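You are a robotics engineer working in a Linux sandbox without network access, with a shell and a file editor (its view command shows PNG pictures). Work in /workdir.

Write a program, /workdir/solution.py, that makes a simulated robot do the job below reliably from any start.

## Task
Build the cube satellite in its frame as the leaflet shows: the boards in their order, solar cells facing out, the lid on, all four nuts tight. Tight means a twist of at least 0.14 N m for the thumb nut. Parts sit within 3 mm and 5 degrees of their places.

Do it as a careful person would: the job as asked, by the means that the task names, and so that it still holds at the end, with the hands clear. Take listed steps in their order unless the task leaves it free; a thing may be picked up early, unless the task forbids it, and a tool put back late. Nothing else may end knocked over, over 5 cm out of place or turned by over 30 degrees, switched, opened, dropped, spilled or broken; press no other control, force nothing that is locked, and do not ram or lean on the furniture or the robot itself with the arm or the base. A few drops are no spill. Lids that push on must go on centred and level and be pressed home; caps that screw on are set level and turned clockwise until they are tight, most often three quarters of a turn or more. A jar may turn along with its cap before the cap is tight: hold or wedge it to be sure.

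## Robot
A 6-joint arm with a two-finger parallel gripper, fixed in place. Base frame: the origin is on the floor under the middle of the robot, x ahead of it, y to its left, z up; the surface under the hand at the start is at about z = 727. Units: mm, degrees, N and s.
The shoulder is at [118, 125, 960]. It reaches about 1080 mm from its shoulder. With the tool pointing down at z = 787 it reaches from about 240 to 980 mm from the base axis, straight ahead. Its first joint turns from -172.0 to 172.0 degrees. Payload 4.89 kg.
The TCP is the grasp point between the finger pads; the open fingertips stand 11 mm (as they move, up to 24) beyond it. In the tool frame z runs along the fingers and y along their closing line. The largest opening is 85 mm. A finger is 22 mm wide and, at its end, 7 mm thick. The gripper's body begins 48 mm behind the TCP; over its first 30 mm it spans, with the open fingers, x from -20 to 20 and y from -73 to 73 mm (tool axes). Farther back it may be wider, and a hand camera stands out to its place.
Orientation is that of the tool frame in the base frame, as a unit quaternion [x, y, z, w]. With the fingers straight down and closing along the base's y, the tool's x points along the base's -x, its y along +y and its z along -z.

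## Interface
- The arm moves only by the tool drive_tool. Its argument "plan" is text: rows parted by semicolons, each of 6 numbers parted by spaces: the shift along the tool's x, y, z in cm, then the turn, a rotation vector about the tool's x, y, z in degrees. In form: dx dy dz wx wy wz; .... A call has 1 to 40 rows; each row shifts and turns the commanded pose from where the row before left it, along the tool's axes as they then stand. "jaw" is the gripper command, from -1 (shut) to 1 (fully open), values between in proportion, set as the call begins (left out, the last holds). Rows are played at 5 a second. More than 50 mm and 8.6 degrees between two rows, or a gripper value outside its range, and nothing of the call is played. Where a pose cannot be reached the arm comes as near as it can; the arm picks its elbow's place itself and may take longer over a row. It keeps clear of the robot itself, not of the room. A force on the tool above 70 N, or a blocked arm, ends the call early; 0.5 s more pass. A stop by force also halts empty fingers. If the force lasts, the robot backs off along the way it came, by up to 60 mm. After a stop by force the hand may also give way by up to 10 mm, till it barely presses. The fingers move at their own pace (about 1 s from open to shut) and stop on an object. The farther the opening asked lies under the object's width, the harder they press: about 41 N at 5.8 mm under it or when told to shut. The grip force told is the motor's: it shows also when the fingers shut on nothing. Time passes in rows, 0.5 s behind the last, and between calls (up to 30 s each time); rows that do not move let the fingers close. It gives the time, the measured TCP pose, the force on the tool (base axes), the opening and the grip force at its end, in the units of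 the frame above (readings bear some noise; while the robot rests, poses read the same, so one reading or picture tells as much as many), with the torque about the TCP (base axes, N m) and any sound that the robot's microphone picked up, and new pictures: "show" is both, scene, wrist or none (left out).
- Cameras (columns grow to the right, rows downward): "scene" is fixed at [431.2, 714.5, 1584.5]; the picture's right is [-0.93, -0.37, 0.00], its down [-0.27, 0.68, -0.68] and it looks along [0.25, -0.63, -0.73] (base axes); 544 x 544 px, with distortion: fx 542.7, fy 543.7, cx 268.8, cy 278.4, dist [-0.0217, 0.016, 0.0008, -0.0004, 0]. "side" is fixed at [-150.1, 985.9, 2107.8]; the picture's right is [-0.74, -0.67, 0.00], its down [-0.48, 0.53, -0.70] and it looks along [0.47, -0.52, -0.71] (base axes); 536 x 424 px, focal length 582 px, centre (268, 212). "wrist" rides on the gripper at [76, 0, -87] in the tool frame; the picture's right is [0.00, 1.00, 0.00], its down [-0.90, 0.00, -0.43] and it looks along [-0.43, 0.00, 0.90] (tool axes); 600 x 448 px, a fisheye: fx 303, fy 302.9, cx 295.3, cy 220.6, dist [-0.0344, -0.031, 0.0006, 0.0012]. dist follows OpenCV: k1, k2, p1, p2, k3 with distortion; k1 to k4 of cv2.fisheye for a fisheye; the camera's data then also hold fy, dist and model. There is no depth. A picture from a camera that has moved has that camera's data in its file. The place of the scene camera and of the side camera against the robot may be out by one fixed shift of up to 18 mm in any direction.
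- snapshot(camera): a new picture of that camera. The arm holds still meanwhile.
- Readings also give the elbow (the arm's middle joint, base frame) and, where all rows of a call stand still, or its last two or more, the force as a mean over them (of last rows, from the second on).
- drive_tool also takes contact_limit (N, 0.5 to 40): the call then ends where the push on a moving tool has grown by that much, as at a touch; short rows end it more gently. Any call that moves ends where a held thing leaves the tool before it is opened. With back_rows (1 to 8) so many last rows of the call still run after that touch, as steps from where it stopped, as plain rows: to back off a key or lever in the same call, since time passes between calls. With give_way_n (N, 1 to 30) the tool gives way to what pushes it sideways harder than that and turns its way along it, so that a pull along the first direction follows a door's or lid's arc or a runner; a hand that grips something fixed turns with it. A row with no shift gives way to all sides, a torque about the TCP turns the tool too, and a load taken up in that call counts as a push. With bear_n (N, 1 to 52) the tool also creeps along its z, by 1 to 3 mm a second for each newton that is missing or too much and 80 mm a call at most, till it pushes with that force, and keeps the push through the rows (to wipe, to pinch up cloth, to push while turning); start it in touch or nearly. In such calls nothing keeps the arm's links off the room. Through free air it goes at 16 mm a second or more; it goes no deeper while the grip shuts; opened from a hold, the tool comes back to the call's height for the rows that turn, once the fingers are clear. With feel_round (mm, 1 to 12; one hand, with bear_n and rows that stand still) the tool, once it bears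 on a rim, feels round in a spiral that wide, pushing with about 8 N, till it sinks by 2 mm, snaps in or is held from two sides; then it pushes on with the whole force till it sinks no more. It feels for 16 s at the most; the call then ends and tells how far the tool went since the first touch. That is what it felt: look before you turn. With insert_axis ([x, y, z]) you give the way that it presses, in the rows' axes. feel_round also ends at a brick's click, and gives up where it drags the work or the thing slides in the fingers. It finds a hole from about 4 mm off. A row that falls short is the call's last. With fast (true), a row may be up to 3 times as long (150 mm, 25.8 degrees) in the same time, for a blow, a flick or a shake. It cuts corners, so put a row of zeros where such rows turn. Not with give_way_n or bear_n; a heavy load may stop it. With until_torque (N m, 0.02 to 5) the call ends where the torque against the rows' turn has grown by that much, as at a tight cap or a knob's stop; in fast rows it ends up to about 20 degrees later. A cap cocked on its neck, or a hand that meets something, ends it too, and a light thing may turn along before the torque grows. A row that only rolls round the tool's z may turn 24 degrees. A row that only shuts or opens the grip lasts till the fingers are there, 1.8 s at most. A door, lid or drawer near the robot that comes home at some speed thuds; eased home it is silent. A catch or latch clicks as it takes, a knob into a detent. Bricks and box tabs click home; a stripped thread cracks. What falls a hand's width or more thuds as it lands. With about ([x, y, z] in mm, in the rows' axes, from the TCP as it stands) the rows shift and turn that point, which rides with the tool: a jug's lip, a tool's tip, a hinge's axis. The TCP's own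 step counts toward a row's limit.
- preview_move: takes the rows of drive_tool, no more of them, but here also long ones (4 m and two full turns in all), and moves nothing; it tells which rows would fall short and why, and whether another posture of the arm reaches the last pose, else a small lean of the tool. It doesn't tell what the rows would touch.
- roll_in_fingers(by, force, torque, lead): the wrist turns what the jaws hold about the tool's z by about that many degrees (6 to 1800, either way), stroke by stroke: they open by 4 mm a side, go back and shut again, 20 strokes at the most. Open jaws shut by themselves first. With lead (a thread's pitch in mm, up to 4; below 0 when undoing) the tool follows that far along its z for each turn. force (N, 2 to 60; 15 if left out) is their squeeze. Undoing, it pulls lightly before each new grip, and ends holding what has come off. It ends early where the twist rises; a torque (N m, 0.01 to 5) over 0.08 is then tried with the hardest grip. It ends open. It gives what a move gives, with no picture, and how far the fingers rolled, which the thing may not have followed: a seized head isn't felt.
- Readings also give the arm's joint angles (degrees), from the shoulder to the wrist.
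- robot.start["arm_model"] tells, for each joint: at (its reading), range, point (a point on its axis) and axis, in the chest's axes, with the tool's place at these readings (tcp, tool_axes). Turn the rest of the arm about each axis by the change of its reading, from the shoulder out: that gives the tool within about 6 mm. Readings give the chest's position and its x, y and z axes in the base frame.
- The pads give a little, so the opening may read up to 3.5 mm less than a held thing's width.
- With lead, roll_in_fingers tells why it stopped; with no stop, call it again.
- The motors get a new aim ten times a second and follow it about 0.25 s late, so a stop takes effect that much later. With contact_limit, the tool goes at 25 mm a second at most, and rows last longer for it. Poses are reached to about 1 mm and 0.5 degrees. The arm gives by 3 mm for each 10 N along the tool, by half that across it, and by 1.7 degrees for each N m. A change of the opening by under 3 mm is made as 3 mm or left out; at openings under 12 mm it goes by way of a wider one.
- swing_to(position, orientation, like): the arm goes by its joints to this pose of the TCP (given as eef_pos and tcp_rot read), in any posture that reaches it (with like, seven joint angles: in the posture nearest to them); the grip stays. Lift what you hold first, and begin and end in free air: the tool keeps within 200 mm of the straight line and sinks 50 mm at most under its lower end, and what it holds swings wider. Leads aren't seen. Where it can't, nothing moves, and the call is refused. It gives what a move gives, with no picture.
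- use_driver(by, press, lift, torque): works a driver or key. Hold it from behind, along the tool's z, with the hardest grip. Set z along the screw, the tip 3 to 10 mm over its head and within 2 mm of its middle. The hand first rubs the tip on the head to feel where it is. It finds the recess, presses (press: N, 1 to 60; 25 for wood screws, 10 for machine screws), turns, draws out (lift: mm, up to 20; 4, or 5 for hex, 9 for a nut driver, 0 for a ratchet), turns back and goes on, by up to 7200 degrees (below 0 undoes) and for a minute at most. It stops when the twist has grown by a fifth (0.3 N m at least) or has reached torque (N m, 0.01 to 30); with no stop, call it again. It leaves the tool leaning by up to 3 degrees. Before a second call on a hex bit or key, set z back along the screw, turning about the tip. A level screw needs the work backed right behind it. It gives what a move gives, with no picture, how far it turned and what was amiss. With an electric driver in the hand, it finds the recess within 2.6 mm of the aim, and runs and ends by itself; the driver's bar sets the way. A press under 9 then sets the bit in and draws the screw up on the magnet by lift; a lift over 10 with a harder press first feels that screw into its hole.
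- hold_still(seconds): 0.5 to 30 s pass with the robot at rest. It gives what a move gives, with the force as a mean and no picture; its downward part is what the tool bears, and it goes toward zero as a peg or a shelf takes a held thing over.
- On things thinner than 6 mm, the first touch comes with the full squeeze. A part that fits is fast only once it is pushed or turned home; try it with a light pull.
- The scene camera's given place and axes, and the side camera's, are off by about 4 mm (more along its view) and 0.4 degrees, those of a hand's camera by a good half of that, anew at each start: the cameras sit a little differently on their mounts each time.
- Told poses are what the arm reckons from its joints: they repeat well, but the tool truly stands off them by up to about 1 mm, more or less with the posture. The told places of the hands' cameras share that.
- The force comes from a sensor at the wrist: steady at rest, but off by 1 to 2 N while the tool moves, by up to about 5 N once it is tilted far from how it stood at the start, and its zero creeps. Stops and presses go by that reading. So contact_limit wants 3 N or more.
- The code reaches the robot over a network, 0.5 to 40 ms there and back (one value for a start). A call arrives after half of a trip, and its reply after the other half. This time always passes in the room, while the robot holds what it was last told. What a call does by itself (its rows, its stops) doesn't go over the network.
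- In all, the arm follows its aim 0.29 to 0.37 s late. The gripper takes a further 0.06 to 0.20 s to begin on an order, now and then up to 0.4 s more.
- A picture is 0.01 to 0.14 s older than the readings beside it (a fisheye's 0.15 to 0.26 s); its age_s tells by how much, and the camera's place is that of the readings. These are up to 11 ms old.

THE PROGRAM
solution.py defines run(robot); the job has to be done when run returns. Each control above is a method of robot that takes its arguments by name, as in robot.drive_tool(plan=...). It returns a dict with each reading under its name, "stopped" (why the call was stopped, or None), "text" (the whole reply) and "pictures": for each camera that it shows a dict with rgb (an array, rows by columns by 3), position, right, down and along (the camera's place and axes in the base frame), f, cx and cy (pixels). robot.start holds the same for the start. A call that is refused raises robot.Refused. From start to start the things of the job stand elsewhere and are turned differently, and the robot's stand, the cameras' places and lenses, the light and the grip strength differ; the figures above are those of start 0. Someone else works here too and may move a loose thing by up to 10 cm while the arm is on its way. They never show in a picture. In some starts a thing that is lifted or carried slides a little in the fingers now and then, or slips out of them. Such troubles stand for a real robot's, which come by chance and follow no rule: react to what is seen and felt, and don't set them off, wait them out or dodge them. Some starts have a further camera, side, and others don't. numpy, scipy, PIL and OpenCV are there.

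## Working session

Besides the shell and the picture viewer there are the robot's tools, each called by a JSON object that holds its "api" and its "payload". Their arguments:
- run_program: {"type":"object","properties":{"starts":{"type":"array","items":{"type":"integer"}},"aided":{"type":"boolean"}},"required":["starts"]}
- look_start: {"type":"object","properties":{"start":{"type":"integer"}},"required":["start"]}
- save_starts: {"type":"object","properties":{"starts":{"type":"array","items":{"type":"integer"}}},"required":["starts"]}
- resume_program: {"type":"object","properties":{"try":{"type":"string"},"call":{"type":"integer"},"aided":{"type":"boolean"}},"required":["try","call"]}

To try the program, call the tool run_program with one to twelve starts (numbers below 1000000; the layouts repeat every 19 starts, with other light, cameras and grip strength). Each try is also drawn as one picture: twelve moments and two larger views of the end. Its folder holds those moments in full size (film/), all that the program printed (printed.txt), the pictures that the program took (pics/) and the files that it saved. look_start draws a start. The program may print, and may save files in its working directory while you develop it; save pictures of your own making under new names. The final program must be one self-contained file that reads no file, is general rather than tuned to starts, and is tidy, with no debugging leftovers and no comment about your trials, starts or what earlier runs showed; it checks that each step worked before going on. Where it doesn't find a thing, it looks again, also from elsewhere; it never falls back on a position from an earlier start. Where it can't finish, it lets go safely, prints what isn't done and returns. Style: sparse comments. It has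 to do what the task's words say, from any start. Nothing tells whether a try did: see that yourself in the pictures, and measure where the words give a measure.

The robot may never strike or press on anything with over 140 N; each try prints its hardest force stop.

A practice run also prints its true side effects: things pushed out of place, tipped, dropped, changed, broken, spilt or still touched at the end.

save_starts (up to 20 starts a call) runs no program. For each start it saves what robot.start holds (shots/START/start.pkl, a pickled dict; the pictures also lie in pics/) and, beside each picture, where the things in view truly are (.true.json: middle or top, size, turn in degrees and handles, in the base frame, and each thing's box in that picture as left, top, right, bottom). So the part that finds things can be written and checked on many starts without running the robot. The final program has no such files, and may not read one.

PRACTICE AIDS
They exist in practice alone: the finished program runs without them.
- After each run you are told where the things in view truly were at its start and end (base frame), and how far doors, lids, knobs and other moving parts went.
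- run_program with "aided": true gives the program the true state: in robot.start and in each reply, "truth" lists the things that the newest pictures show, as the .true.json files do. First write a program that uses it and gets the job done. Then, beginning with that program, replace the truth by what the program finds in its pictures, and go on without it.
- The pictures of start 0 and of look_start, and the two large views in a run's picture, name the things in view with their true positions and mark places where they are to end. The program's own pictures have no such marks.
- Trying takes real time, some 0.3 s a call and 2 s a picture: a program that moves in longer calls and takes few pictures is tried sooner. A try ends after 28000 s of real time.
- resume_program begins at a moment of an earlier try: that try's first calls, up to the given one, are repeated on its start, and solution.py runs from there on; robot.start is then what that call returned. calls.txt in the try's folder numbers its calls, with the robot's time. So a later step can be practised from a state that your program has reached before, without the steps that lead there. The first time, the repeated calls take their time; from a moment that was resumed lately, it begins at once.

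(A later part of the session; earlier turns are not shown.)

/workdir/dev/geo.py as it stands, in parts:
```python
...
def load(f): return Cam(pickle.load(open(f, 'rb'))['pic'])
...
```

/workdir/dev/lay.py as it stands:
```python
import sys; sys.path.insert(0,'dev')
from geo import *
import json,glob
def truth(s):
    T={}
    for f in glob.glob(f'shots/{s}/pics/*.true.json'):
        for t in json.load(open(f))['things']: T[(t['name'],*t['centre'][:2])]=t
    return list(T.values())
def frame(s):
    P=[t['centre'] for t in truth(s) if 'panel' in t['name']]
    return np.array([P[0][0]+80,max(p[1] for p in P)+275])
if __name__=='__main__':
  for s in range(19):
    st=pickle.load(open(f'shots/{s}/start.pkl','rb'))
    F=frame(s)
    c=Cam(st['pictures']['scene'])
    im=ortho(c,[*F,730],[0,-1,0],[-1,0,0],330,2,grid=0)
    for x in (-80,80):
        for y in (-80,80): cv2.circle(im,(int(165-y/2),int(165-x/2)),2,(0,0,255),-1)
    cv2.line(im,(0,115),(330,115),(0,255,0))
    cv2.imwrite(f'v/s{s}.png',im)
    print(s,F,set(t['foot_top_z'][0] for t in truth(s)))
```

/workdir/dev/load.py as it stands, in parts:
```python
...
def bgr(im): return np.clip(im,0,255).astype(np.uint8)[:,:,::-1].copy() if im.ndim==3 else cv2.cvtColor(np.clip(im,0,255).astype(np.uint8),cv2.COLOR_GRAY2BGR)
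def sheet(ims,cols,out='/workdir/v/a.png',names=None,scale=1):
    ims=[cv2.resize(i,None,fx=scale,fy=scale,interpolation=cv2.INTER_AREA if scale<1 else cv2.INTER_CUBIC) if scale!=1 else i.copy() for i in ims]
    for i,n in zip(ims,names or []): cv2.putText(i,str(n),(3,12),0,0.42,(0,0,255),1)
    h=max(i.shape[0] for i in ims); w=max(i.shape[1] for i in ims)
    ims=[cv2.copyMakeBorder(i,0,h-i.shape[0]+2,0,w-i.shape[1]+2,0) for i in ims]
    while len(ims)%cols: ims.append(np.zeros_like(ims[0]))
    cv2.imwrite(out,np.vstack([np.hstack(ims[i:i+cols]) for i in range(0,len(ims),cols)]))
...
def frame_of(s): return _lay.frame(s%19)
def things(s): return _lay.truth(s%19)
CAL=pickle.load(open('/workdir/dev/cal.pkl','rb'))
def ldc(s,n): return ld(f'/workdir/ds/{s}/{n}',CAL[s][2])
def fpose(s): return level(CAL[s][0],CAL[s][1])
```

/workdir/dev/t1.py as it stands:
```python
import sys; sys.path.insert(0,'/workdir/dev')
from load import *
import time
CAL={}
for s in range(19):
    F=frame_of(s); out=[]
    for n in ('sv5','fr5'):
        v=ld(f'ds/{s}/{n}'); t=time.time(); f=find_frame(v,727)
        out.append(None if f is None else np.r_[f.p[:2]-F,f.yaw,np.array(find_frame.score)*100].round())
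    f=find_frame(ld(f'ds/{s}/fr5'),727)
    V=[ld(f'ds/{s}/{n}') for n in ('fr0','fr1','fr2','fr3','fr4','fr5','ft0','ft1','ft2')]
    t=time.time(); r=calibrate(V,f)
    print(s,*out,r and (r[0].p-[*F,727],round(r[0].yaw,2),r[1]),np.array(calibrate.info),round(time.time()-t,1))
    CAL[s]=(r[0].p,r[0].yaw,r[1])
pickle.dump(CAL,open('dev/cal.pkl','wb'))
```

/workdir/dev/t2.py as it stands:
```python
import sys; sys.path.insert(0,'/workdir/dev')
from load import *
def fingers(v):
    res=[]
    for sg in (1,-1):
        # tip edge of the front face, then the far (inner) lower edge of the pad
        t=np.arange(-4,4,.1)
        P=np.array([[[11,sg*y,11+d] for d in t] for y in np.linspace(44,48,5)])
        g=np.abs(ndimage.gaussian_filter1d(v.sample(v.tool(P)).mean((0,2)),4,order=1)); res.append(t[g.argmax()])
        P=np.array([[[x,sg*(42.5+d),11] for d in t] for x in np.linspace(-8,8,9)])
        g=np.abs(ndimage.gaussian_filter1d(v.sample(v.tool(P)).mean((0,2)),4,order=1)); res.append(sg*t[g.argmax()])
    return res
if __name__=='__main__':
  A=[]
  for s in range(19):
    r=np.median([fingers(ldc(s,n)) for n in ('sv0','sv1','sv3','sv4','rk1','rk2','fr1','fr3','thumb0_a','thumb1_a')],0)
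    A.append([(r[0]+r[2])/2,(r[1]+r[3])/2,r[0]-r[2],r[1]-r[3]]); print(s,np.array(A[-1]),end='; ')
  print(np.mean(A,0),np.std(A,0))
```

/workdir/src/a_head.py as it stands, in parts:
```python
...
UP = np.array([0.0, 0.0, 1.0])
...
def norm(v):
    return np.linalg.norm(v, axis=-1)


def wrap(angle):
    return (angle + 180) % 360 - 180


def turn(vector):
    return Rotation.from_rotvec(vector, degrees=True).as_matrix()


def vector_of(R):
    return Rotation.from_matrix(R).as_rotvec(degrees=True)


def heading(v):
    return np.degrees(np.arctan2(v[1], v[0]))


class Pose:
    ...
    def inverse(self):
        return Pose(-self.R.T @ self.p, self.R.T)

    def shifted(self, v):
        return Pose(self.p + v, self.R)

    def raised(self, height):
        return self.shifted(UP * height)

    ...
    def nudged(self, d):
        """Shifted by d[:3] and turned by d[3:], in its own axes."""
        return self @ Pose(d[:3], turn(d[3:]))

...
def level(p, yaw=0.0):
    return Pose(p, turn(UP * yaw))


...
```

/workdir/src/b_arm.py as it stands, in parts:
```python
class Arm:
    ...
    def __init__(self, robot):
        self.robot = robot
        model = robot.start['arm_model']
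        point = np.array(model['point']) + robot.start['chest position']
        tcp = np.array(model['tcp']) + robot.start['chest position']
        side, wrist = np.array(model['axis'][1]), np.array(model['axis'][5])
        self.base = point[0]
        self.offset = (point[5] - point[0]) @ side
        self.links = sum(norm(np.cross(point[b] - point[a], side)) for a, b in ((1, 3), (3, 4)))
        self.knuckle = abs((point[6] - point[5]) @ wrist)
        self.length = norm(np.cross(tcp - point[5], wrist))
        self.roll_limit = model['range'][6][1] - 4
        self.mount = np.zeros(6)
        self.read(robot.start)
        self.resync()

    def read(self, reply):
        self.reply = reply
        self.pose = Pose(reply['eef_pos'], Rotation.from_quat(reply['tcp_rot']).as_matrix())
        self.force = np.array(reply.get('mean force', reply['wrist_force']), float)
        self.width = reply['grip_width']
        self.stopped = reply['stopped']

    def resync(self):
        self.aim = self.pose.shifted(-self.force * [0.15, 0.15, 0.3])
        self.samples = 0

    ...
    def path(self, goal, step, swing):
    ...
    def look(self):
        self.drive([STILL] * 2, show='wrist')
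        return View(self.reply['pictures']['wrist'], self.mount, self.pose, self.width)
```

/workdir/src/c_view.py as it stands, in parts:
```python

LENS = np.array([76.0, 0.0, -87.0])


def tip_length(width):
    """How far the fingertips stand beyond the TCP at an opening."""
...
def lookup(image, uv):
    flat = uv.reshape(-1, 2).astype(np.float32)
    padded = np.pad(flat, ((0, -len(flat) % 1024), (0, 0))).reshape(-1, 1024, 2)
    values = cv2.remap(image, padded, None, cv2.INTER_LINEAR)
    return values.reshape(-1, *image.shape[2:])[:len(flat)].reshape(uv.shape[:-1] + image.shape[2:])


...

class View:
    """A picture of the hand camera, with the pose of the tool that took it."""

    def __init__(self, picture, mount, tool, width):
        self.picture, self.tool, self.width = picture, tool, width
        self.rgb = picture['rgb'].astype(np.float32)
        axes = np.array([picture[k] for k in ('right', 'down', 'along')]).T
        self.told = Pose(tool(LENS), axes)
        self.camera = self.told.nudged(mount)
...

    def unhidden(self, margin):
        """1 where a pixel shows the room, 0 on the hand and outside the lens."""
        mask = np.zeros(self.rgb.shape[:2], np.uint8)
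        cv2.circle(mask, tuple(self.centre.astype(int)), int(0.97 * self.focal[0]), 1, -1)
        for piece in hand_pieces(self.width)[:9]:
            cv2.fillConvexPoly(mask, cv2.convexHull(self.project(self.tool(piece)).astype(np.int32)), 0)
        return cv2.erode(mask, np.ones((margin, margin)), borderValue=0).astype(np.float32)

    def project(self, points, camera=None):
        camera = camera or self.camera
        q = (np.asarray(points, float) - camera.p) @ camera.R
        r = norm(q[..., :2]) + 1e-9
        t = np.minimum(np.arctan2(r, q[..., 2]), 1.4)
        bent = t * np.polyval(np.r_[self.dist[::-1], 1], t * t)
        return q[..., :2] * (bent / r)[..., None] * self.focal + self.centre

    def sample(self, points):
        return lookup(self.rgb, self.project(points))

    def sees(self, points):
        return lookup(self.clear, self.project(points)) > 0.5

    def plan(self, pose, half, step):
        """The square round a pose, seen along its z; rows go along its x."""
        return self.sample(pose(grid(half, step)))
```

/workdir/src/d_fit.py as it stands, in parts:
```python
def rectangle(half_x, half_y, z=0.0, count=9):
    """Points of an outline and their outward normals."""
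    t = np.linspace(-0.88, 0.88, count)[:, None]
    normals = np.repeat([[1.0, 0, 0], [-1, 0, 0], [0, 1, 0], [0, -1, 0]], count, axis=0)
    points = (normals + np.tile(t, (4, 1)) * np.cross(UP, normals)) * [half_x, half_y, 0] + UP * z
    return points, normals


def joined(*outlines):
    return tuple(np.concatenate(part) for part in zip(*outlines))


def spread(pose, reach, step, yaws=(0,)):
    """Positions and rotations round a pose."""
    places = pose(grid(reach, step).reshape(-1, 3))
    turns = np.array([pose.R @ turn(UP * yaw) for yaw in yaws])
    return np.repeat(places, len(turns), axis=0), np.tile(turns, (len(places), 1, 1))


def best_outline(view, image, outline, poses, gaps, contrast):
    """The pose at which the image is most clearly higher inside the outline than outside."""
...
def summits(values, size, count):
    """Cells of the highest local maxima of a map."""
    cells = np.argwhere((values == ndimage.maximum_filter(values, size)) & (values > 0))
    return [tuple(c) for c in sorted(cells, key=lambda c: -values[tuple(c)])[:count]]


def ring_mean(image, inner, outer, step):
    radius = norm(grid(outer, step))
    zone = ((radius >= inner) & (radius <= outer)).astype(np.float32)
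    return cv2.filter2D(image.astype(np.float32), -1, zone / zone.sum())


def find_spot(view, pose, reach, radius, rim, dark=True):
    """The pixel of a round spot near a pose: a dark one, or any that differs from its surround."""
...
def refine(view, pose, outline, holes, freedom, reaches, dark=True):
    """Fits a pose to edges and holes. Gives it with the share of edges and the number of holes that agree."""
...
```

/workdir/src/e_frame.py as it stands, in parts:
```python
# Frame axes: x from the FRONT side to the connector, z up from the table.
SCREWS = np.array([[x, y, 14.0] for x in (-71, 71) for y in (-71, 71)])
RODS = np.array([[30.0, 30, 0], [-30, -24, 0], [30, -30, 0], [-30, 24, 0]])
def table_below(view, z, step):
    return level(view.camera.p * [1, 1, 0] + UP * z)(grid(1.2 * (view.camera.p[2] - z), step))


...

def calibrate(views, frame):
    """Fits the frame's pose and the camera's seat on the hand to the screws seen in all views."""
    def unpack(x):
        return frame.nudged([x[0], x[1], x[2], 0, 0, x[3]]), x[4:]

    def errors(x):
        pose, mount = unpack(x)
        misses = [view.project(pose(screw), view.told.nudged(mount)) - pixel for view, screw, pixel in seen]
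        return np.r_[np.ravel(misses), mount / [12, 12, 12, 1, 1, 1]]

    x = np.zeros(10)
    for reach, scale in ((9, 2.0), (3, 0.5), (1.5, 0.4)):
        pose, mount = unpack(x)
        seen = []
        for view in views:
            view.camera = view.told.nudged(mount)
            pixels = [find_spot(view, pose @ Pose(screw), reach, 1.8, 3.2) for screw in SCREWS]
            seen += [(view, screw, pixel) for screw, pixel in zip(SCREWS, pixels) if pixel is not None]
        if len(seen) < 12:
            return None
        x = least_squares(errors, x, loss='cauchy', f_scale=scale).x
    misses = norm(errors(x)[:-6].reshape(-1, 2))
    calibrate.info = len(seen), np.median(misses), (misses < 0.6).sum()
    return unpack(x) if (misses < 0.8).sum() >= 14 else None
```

```bash
cd /workdir; python3 - <<'E'
s=open('/workdir/src/c_view.py').read()
s=s.replace('''LENS = np.array([76.0, 0.0, -87.0])


''','')
a=s.index('class View:'); b=s.index('    def unhidden')
s=s[:a]+'''def axes_of(picture):
    return np.array([picture[k] for k in ('right', 'down', 'along')], float).T


class View:
    """A picture of the hand camera, with the pose of the tool that took it."""

    def __init__(self, picture, tool, seat, width):
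        self.picture, self.tool, self.width = picture, tool, width
        self.camera = tool @ seat
        self.rgb = picture['rgb'].astype(np.float32)
        self.focal = np.array([picture['f'], picture.get('fy', picture['f'])])
        self.centre = np.array([picture['cx'], picture['cy']])
        self.dist = np.array(picture['dist'], float)
        self.clear = self.unhidden()

'''+s[b:]
s=s.replace('def unhidden(self, margin):','def unhidden(self):').replace('np.ones((margin, margin))','np.ones((7, 7))')
open('/workdir/src/c_view.py','w').write(s)
s=open('/workdir/src/b_arm.py').read()
s=s.replace("""        self.mount = np.zeros(6)
        self.read(robot.start)
        self.resync()
""","""        self.read(robot.start)
        self.resync()
        picture = robot.start['pictures']['wrist']
        self.seat = self.told_seat = self.pose.inverse() @ Pose(picture['position'], axes_of(picture))
""")
s=s.replace("""        return View(self.reply['pictures']['wrist'], self.mount, self.pose, self.width)
""","""        picture = self.reply['pictures']['wrist']
        # The camera's axes are told more finely than the tool's.
        return View(picture, Pose(self.pose.p, axes_of(picture) @ self.told_seat.R.T), self.seat, self.width)
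""")
open('/workdir/src/b_arm.py','w').write(s)
s=open('/workdir/src/e_frame.py').read()
s=s.replace("def calibrate(views, frame):","def calibrate(views, frame, seat):").replace("x[3]]), x[4:]\n","x[3]]), seat.nudged(x[4:])\n")
s=s.replace("""        pose, mount = unpack(x)
        misses = [view.project(pose(screw), view.told.nudged(mount)) - pixel for view, screw, pixel in seen]
        return np.r_[np.ravel(misses), mount / [12, 12, 12, 1, 1, 1]]""","""        pose, mount = unpack(x)
        misses = [view.project(pose(screw), view.tool @ mount) - pixel for view, screw, pixel in seen]
        return np.r_[np.ravel(misses), x[4:] / [12, 12, 12, 1, 1, 1]]""").replace("view.camera = view.told.nudged(mount)","view.camera = view.tool @ mount")
s=s.replace("14.0] for x","14.5] for x")
open('/workdir/src/e_frame.py','w').write(s)
s=open('/workdir/dev/load.py').read()
a=s.index('def ld('); b=s.index('def bgr')
s=s[:a]+'''NOM=Pose([76,0,-87],Rotation.from_matrix([[0,-0.9027,-0.4303],[1,0,0],[0,-0.4303,0.9027]]).as_matrix())
def ld(f,seat=None):
    d=pickle.load(open(f if f.endswith('.pkl') else f+'.pkl','rb'))
    if 'o' in d: d.update(p=d['o']['eef_pos'],width=d['o']['grip_width'])
    if 'seat' in d: v=View(d['pic'],Pose(d['p'],d['R']),seat or Pose(*d['seat']),d['width'])
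    else: v=View(d['pic'],Pose(d['p'],axes_of(d['pic'])@NOM.R.T),seat or NOM,d['width'])
    v.truth=d.get('truth'); v.name=f.split('/')[-1].replace('.pkl',''); v.d=d
    return v
'''+s[b:]
s=s.replace("CAL[s][2])","Pose(*CAL[s][2]))")
open('/workdir/dev/load.py','w').write(s)
s=open('/workdir/dev/t1.py').read()
s=s.replace("calibrate(V,f)","calibrate(V,f,NOM)").replace("round(r[0].yaw,2),r[1])","round(r[0].yaw,2),r[1].p)").replace("r[0].yaw,r[1])\npickle","r[0].yaw,(r[1].p,r[1].R))\npickle")
open('/workdir/dev/t1.py','w').write(s)
E
python3 dev/t1.py >/dev/null; python3 dev/t2.py | tail -c 60; cat > src/f_parts.py <<'E'


class Kind:
    """A flat square part with the four keyed holes and a block on top to take it by."""

    def __init__(self, name, tint, half, top, height, block, opening, grip, seat):
        self.name, self.tint, self.half, self.top, self.height = name, tint, half, top, height
        self.block, self.opening, self.grip, self.seat = block, opening, grip, seat
        self.holes = RODS + UP * top
        self.square = rectangle(half, half, top, 8)
        points, normals = rectangle(half, half, top, 14)
        along = np.abs(np.cross(points, normals)[:, 2])
        hidden = (normals[:, 0] > 0) | (normals[:, 0] == 0) & (block > 60)
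        keep = ~(hidden & (along < 24) & (half < 45))
        self.edges = points[keep], normals[keep]


BATTERY = Kind('battery board', lambda r, g, b: b - np.maximum(r, g), 39, 24, 44, 65, 82, 47, 16)
COMPUTER = Kind('computer board', lambda r, g, b: g - np.maximum(r, b), 39, 24, 40, 38, 55, 49, 40)
RADIO = Kind('radio board', lambda r, g, b: r - np.maximum(g, b) - np.abs(g - b), 39, 24, 39, 40, 58, 49, 64)
LID = Kind('lid', lambda r, g, b: np.minimum(r, g) - b, 51, 4, 17, 25, 45, 28, 106)
KINDS = BATTERY, COMPUTER, RADIO, LID
ON_TABLE = np.array([20, 20, 0.01, 0.01, 0.01, 20])


def mat_colour(view, frame):
    points = np.concatenate([rectangle(half, half, 0, 30)[0][30:] for half in (100, 120, 140)])
    return np.median(view.sample(frame(points))[view.sees(frame(points))], axis=0)


def tinted(view, mat, tint):
    """How much of a colour each pixel has, set against the mat."""
    levels = np.log((cv2.GaussianBlur(view.rgb, (0, 0), 0.7) + 6) / (mat + 6)).astype(np.float32)
    return tint(*np.moveaxis(levels, -1, 0))


def locate(view, mat, kind, near, reach):
    """The pose of a part that lies near a place, or None."""
    image = tinted(view, mat, kind.tint)
    score, pose = best_outline(view, image, kind.square, spread(near, reach, 3, range(0, 90, 5)), (3, 6), 0.15)
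    locate.info = [score]
    if score < 0.4:
        return None
    pose = best_outline(view, image, kind.square, spread(pose, 3, 1, range(-4, 5)), (1.5,), 0.3)[1]
    pose = refine(view, pose, kind.square, [], ON_TABLE, (2.5,))[0]
    sides = [pose.nudged([0, 0, 0, 0, 0, a]) for a in (0, 90, 180, 270)]
    counts = [sum(find_spot(view, side @ Pose(hole), 2, 3.0, 4.8) is not None for hole in kind.holes) for side in sides]
    locate.info.append(counts)
    if max(counts) < 3 or counts.count(max(counts)) > 1:
        return None
    pose, share, holes = refine(view, sides[np.argmax(counts)], kind.edges, kind.holes, ON_TABLE, (2, 1.5))
    locate.info += [round(share, 2), holes]
    return pose if holes >= 3 and share > 0.4 else None


def sightings(view, mat, kind, table):
    """Rough places of what has a part's colour and shape, with a score."""
    image = tinted(view, mat, kind.tint)
    places = table_below(view, table + kind.top, 4)
    amount = np.clip(lookup(image * view.clear, view.project(places)), 0, 0.5)
    likeness = ring_mean(amount, 22, kind.half, 4) - ring_mean(amount, 1.45 * kind.half, 1.9 * kind.half, 4)
    found = []
    for cell in summits(likeness - 0.04, 15, 3):
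        poses = spread(level([*places[cell][:2], table]), 16, 4, range(0, 90, 6))
        found.append(best_outline(view, image, kind.square, poses, (3, 6), 0.15))
    return [(score, pose) for score, pose in found if score > 0.4]
E
cat > dev/t3.py <<'E'
import sys; sys.path.insert(0,'/workdir/dev')
from load import *
import time
A={}
for s in range(19):
    F=fpose(s); mat=mat_colour(ldc(s,'fr5'),F); off=F.p[:2]-frame_of(s)
    SV=[ldc(s,f'sv{i}') for i in range(6)]
    for k,K in zip(('battery','computer','radio','antenna'),KINDS):
        t=[t for t in things(s) if t['name'].startswith(k)][0]; c=np.array(t['centre'][:2])
        S=[x for v in SV for x in sightings(v,mat,K,F.p[2])]
        good=[sc for sc,p in S if norm(p.p[:2]-c)<10]; bad=[sc for sc,p in S if norm(p.p[:2]-c)>=10]
        if max(good,default=0)<max(bad,default=0)+.15: print(s,k,np.array(good),np.array(bad))
        P=[]
        for n in 'ab':
            v=ldc(s,f'{k}0_{n}'); p=locate(v,mat,K,level([*c+5,F.p[2]]),12)
            if p is None or abs(wrap(p.yaw-t['yaw']-90))>1.5 or locate.info[0]<.6 or locate.info[2]<.7: print(s,k,n,locate.info,p and p.yaw)
            if p is not None:
                P.append(p); q=refine(v,p,K.edges,K.holes,np.array([20,20,20,.01,.01,20]),(1.5,))[0]
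                A.setdefault(k+'z',[]).append([q.p[2]-p.p[2],*(p.p[:2]-c)])
        if len(P)==2: A.setdefault(k,[]).append([*(P[0].p-P[1].p)[:2],P[0].yaw-P[1].yaw])
for k in A: print(k,np.mean(A[k],0),np.std(A[k],0),np.abs(A[k]).max(0))
E
time python3 dev/t3.py | sed 's/np.float[0-9]*//g;s/np.int64//g'
```

```text
.2  -0.05]; [-3.19  0.15 -0.06  0.44] [0.22 0.09 0.21 0.27]
0 battery [0.64 0.69] [0.43 0.85 0.82 0.91 0.42 0.67 0.6  0.6 ]
0 battery a [(0.5814453), [0, 1, 4, 1], (0.96), (4)] -178.36686784735883
1 battery a [(0.79652226), [0, 0, 0, 0]] None
2 battery [0.97 0.76 0.83 0.8 ] [0.55 0.84 0.5  0.46 0.73 0.81 0.46 0.64 0.44]
3 battery [0.94 0.93] [0.42 0.78 0.83 0.42 0.65 0.6  0.43]
4 battery [0.55 0.95 0.73] [0.58 0.45 0.52 0.91 0.65 0.73 0.45 0.65 0.6 ]
4 battery a [(0.5482301), [0, 0, 0, 0]] None
5 battery [0.85 0.61 0.87 0.96 0.65] [0.63 0.43 0.86 0.62 0.74 0.68 0.41 0.43 0.58 0.57]
7 battery [0.76 0.85 0.96 0.75] [0.48 0.4  0.78 0.81 0.94 0.4  0.5 ]
8 battery [0.83 0.97] [0.42 0.46 0.48 0.85 0.69 0.84 0.48 0.67 0.5  0.64]
9 battery [0.81 0.74 0.95 0.76] [0.44 0.55 0.84 0.9  0.48 0.67 0.49]
10 battery [0.78 0.89 0.82 0.75] [0.41 0.57 0.7  0.89 0.4  0.57 0.62]
10 battery b [(0.74966943), [0, 0, 0, 0]] None
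11 battery [0.87 0.79 0.86] [0.44 0.79 0.58 0.46 0.66 0.84 0.48 0.48 0.63 0.47]
12 battery [0.97 0.86] [0.6  0.84 0.63 0.45 0.73 0.5  0.57 0.65]
14 battery [0.73 0.77 0.8  0.81 0.91] [0.43 0.8  0.55 0.66 0.83 0.5  0.4  0.63 0.5 ]
16 battery [0.74 0.85 0.76 0.88] [0.42 0.78 0.83 0.63 0.6 ]
batteryz [-0.71 -0.06 -0.16] [0.29 0.48 0.47] [1.29 1.02 1.01]
battery [-0.06 -0.07  0.02] [0.24 0.27 0.08] [0.43 0.63 0.19]
computerz [-0.7   0.03  0.02] [0.29 0.52 0.5 ] [1.26 1.21 0.94]
computer [-0.11  0.02  0.03] [0.33 0.17 0.09] [0.68 0.27 0.18]
radioz [-0.44 -0.14  0.1 ] [0.34 0.45 0.45] [1.24 1.06 1.16]
radio [-0.12 -0.04  0.02] [0.24 0.2  0.06] [0.67 0.38 0.12]
antennaz [-0.41  0.06  0.06] [0.29 0.54 0.47] [1.06 1.37 1.07]
antenna [-0.04 -0.06 -0.02] [0.22 0.22 0.09] [0.52 0.46 0.21]
real	0m47.298s
user	0m47.528s
sys	0m1.118s
```

```bash
cd /workdir; sed -i 's/lambda r, g, b: b - np.maximum(r, g), 39/lambda r, g, b: b - g, 39/' src/f_parts.py; sed -i 's/14.5\] for x/15.0] for x/' src/e_frame.py; python3 dev/t1.py >/dev/null; cat >> dev/load.py <<'E'
def gridded(v,pose,half,step,g=10):
    im=bgr(v.plan(pose,half,step)); ov=im.copy(); n=round(half/step)
    for t in range(-int(half//g)*g,int(half)+1,g):
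        k=round(t/step)+n; c=(0,0,255) if t==0 else (0,200,0)
        cv2.line(ov,(k,0),(k,2*n),c); cv2.line(ov,(0,k),(2*n,k),c)
    return cv2.addWeighted(im,.7,ov,.3,0)
E
python3 - <<'E'
import sys; sys.path.insert(0,'/workdir/dev')
from load import *
ims=[]
for s in (1,15):
    F=frame_of(s); r=np.array([F[0]-80,F[1]-275])
    ims.append(gridded(ldc(s,'rk0'),level([r[0],r[1]-70,732]),110,.42))
    face=Pose([r[0],r[1]+1.5,776.5],np.array([[0,0,-1.],[1,0,0],[0,-1,0]]).T)
    ims.append(gridded(ldc(s,'rk2'),face,55,.21))
    ims.append(bgr(ldc(s,'rk2').rgb))
sheet(ims,3)
E
```

```text
(no output)
```

View /workdir/v/a.png

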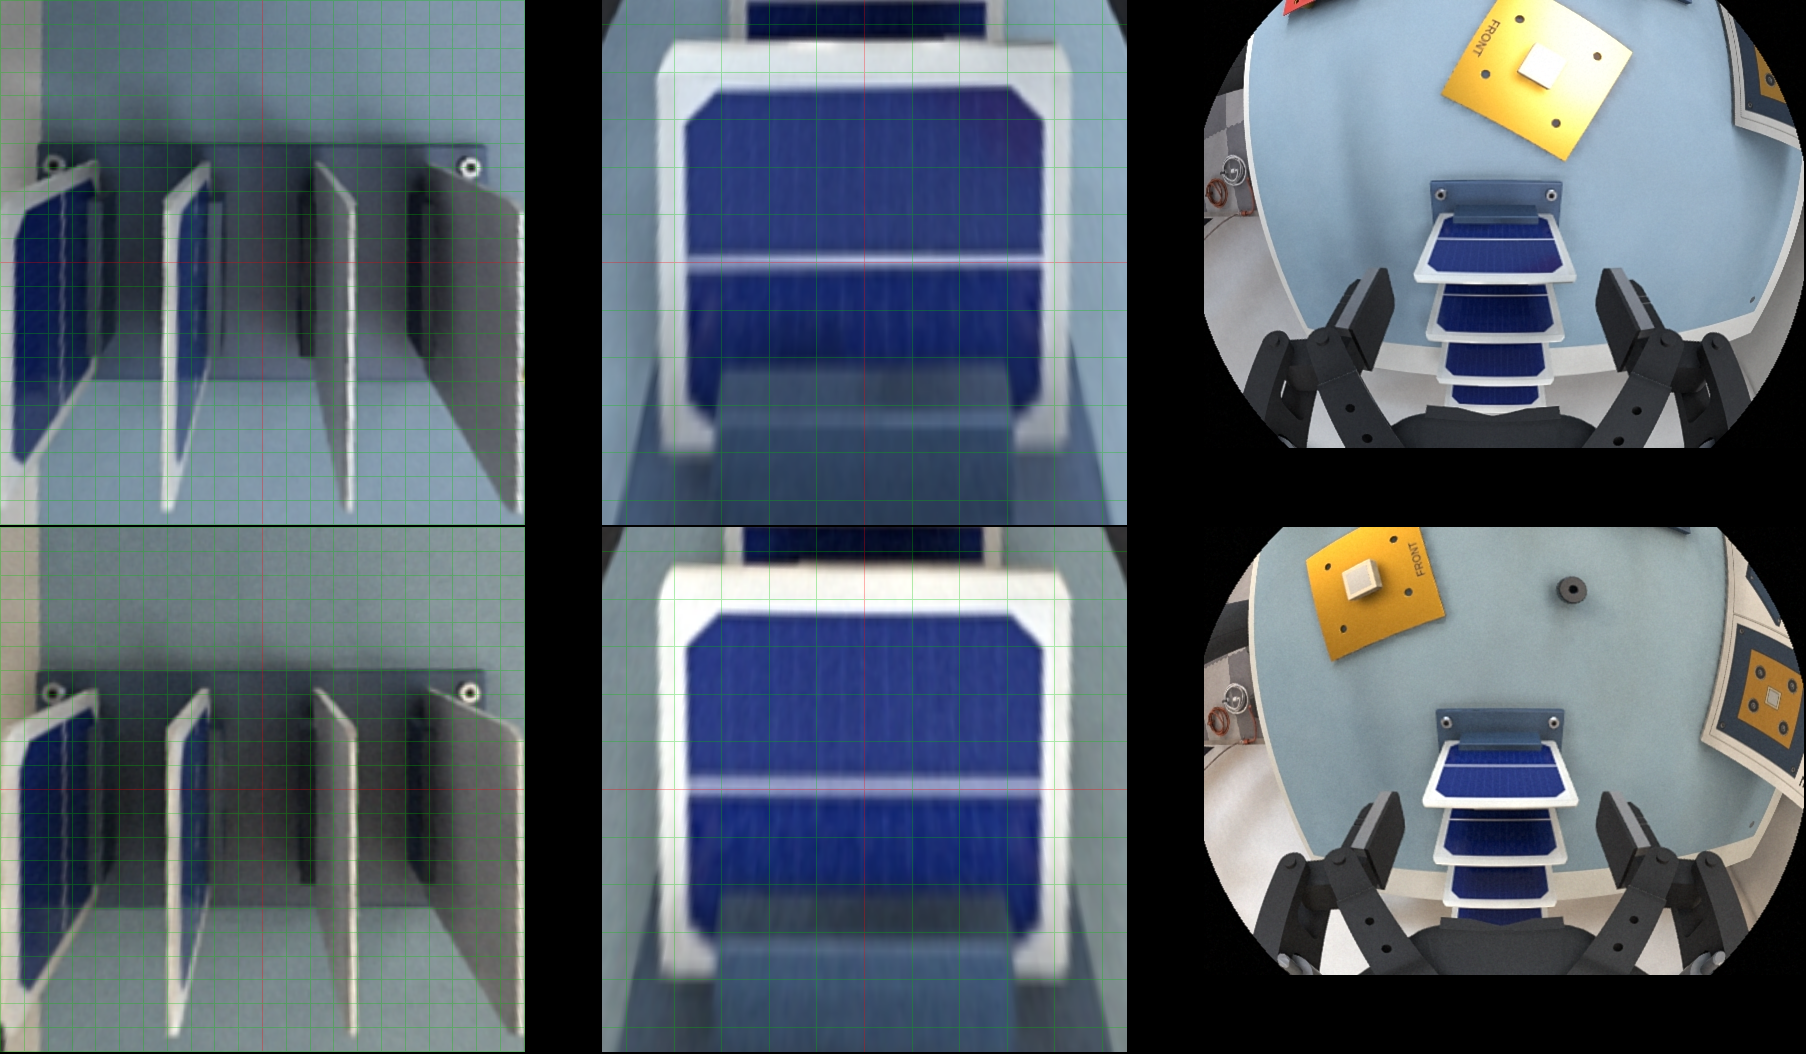

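```bash
cd /workdir; cat >> src/f_parts.py <<'E'


def darkness(view):
    return -np.log(cv2.GaussianBlur(view.rgb.mean(-1), (0, 0), 0.7) + 6)


def circle(radius, z):
    normals = np.array([turn(UP * a)[:, 0] for a in range(0, 360, 20)])
    return radius * normals + UP * z, normals


def nut_sightings(view, table):
    image = darkness(view)
    places = table_below(view, table + 15, 2.5)
    below = lookup(image, view.project(places))
    steep = norm(places - view.camera.p) < 1.3 * (view.camera.p[2] - table)
    likeness = (ring_mean(below, 0, 7, 2.5) - ring_mean(below, 16, 22, 2.5)) * view.sees(places) * steep
    found = []
    for cell in summits(likeness - 0.2, 9, 12):
        poses = spread(level([*places[cell][:2], table]), 4, 1)
        score, pose = best_outline(view, image, circle(11, 15), poses, (5, 8), 0.3)
        around = lookup(image, view.project(pose(circle(21, 15)[0])))
        if score > 0.6 and np.subtract(*np.percentile(around, [70, 20])) < 0.25:
            found.append((score, pose))
    return found


def locate_nut(view, near, reach):
    """The place of an upright nut: a black hole in a dark disc."""
    image = darkness(view)
    score, pose = best_outline(view, image, circle(9.5, 22), spread(near, reach, 1.5), (3.5,), 0.2)
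    pixel = find_spot(view, pose.raised(22), 6, 3.2, 6.5)
    locate_nut.info = [score, pixel is None]
    if pixel is None:
        return None
    shift = least_squares(lambda x: view.project(pose([*x, 22])) - pixel, [0, 0]).x
    pose = level(pose([*shift, 0]))
    points, normals = circle(9.5, 22)
    far = normals @ (pose.p - view.camera.p) > 0
    score = best_outline(view, image, (points[far], normals[far]), spread(pose, 0, 1), (2,), 0.15)[0]
    locate_nut.info.append(score)
    return pose if score > 0.6 else None


# Panel axes: x along its width, y out of the cells, z up from its foot.
FACE = Pose([0, 1.5, 44.5], turn([-90, 0, 0]))
RACK_PITCH = 46.7


def cell_outline(depth):
    """The edges of a panel's cells, down to a depth under their top, in the axes of its face."""
    sides = [([side * 37.5, y - 37, 0], [side, 0, 0]) for side in (-1, 1) for y in np.arange(9, depth, 4)]
    top = [([x, -37, 0], [0, -1, 0]) for x in range(-24, 25, 8)]
    return tuple(np.array(part, float) for part in zip(*sides, *top))


def standing(outline, pose):
    return pose(outline[0]), outline[1] @ pose.R.T


def blue(r, g, b):
    return b - r


def find_rack(view, mat, table):
    """A score and the middle of the row of four panels."""
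    image = tinted(view, mat, blue)
    places = table_below(view, table + 70, 5)
    likeness = ring_mean(np.clip(lookup(image * view.clear, view.project(places)) - 0.5, 0, 0.5), 0, 80, 5)
    row = joined(*(standing(cell_outline(22), FACE.shifted([0, k * RACK_PITCH, 0])) for k in (-1.5, -0.5, 0.5, 1.5)))
    best = 0, None
    for cell in summits(likeness - 0.03, 25, 2):
        near = level([*places[cell][:2], table + 5])
        facing = heading(view.camera.p - near.p) - 90
        pose = best_outline(view, image, row, spread(near, 48, 4, facing + np.arange(-72, 73, 6)), (4,), 0.5)[1]
        found = best_outline(view, image, row, spread(pose, 4, 1, range(-4, 5)), (2, 4), 0.5)
        best = max(best, found, key=lambda t: t[0])
    return best


def locate_panel(view, mat, near):
    """The pose of a panel that stands near a place with its cells toward the camera, or None."""
    image = tinted(view, mat, blue)
    outline = cell_outline(55)
    score, pose = best_outline(view, image, standing(outline, FACE), spread(near, 20, 1.5, (-3, 0, 3)), (1.5, 3), 0.5)
    locate_panel.info = [score]
    if score < 0.6:
        return None
    face, share, _ = refine(view, pose @ FACE, outline, [], np.array([10, 0.3, 10, 1, 2, 0.5]), (2, 1.5))
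    locate_panel.info.append(share)
    return face @ FACE.inverse() if share > 0.7 else None


LEAFLET_LEAN = turn([0, 37, 0])


def find_leaflet(view, mat, frame):
    """The middle of the lower edge of the leaflet that leans behind the frame."""
    image = tinted(view, mat, lambda r, g, b: r - b)
    foot = [([0, y, 0], [0, 0, -1]) for y in range(-190, 191, 20)]
    ends = [([0, 200 * side, z], [0, side, 0]) for side in (-1, 1) for z in range(10, 80, 15)]
    outline = standing([np.array(part, float) for part in zip(*foot, *ends)], Pose(R=LEAFLET_LEAN))
    poses = spread(frame.nudged([120, 0, 0, 0, 0, 0]), 150, 6, range(-18, 19, 3))
    behind = np.abs(frame.inverse()(poses[0])[:, 0] - 120) < 80
    return best_outline(view, image, outline, (poses[0][behind], poses[1][behind]), (4, 8), 0.12)
E
cat >> src/c_view.py <<'E'

    def hide(self, boxes):
        """Leaves out of all searches what these boxes cover."""
        for box in boxes:
            pixels = self.project(box.points())
            cv2.fillConvexPoly(self.clear, cv2.convexHull(pixels.astype(np.int32)), 0)
        return self
E
cat >> src/a_head.py <<'E'


class Box:
    """A solid that stands on a pose."""

    def __init__(self, pose, half_x, half_y, height):
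        self.pose, self.half = pose @ Pose(UP * height / 2), np.array([half_x, half_y, height / 2])

    def points(self):
        return self.pose(np.array(list(itertools.product(np.linspace(-1, 1, 5), repeat=3))) * self.half)

    def distance(self, points):
        beyond = np.abs(self.pose.inverse()(points)) - self.half
        return (norm(np.maximum(beyond, 0)) + np.minimum(beyond.max(-1), 0)).min()
E
cat > dev/t4.py <<'E'
import sys; sys.path.insert(0,'/workdir/dev')
from load import *
import time
A={}
for s in range(19):
    F=fpose(s); mat=mat_colour(ldc(s,'fr5'),F); z=F.p[2]; Ft=frame_of(s)
    SV=[ldc(s,f'sv{i}') for i in range(6)]
    t=time.time(); sc,L=find_leaflet(ldc(s,'fr5'),mat,F); t1=time.time()-t
    R=[find_rack(ldc(s,n),mat,z) for n in ('fr5','sv0','sv1','sv2','sv5')]; t2=time.time()-t
    rc=Ft+[-80,-345]
    print(s,'leaf',round(sc,2),np.r_[L.p[:2]-Ft,L.yaw].round(),'rack',*[np.r_[r[0]*100,r[1].p[:2]-rc,r[1].yaw].round() if r[1] else '-' for r in R],round(t1,1),round(t2,1),end=' ')
    for n in ('rk2','rk3'):
        p=locate_panel(ldc(s,n),mat,level([rc[0]+3,rc[1]+73,z+5])); 
        if p is None: print(locate_panel.info)
        else: A.setdefault(n,[]).append([*(p([0,0,78])-[rc[0],rc[1]+70,810]),*vector_of(p.R),*locate_panel.info])
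    print()
for k in A: print(k,np.mean(A[k],0),np.std(A[k],0),np.abs(A[k]).max(0))
print(np.std(np.array(A['rk2'])-A['rk3'],0))
E
time python3 dev/t4.py | sed 's/np.float[0-9]*//g;s/np.int64//g;s/  */ /g;s/\. / /g'
```

```text
0 leaf 0.87 [95 18 3.] rack [43 -1 5 -1.] - - [ 64 -2 -43 -1.] [ 57 -5 -43 -3.] 0.5 1.6 
1 leaf 0.89 [114 41 6.] rack [47 -3 49 -1.] - [53 -0 1 -2.] [85 -3 1 -1.] [82 -3 -0 -2.] 0.3 2.3 
2 leaf 0.87 [132 90 -3.] rack [51 -0 47 -0.] - [ 50 -0 -46 -1.] [75 -0 3 -1.] [71 -2 3 -1.] 0.3 2.3 
3 leaf 0.9 [120 -89 -3.] rack [37 0 48 2.] - - [83 0 4 0.] [ 59 -2 -43 -3.] 0.3 1.7 
4 leaf 0.89 [108 11 -0.] rack [61 -2 46 -0.] - [ 23 10 439 -112.] [86 -1 2 -1.] [82 -3 1 -1.] 0.4 1.8 
5 leaf 0.87 [114 101 -0.] rack [60 -2 46 -1.] [43 -1 -0 -2.] [ 56 -1 -46 1.] [68 -2 47 -1.] [82 -2 0 -1.] 0.4 2.4 
6 leaf 0.92 [102 -60 0.] rack [43 -1 47 2.] - [68 -1 2 -1.] [61 -2 50 3.] [ 52 -25 50 5.] 0.3 2.3 
7 leaf 0.84 [133 -90 -6.] rack [56 1 4 -1.] [ 18 63 513 112.] [76 -0 2 -0.] [72 1 47 0.] [63 0 50 -1.] 0.3 3.0 
8 leaf 0.79 [ 89 -60 -0.] rack [63 -1 47 -1.] - - [87 -1 1 -0.] [84 -2 1 -1.] 0.3 1.3 
9 leaf 0.88 [91 6 6.] rack [62 1 48 -0.] - - [89 1 1 -0.] [87 -1 1 -1.] 0.3 1.9 
10 leaf 0.89 [ 84 102 9.] rack [58 1 47 -0.] - - [83 0 4 -0.] [80 -1 3 -2.] 0.3 1.9 
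11 leaf 0.8 [114 126 -3.] rack [52 -1 3 -1.] - [49 0 1 -1.] [73 -1 3 -1.] [73 -2 4 -1.] 0.3 2.2 
12 leaf 0.88 [126 132 9.] rack [55 -0 48 -1.] [ 42 -1 -46 -2.] [53 -0 1 1.] [59 -1 49 -0.] [74 -2 4 -1.] 0.3 2.7 
13 leaf 0.9 [108 -84 -0.] rack [52 -0 48 -1.] [ 17 -90 369 -161.] [ 24 -55 363 -160.] [85 -0 2 -0.] [84 -1 2 -1.] 0.3 2.7 
14 leaf 0.92 [108 78 6.] rack [50 -1 46 -0.] - [ 48 -1 -46 -1.] [66 -1 3 -1.] [66 -3 3 -2.] 0.4 2.1 
15 leaf 0.9 [138 -48 -6.] rack [36 -0 46 -0.] - - [88 0 1 -0.] [ 38 -1 -43 -0.] 0.4 1.8 
16 leaf 0.8 [108 101 -6.] rack [50 -1 46 -0.] - - [85 -2 2 0.] [ 61 -5 -44 -2.] 0.3 1.5 
17 leaf 0.91 [108 35 9.] rack [32 -2 47 -0.] - [ 45 -1 -46 -2.] [68 -2 5 -1.] [71 -2 6 -0.] 0.3 2.3 
18 leaf 0.83 [133 41 -3.] rack [36 -2 47 -0.] - - [85 -1 2 -0.] [54 -3 3 0.] 0.4 1.6 
rk2 [ 0.07 0.23 -0.53 -1.2 0.04 -0.04 0.88 1 ] [0.28 0.31 0.46 0.3 0.06 0.25 0.03 0 ] [0.53 0.76 1.33 1.68 0.13 0.69 0.92 1 ]
rk3 [ 0.06 0.59 -0.52 -1.21 0.03 -0 0.76 1 ] [0.35 0.39 0.46 0.23 0.05 0.15 0.04 0 ] [0.67 1.25 1.29 1.62 0.14 0.28 0.84 1 ]
[0.16 0.22 0.03 0.24 0.03 0.19 0.02 0 ]
real	0m42.665s
user	0m40.144s
sys	0m4.047s
```

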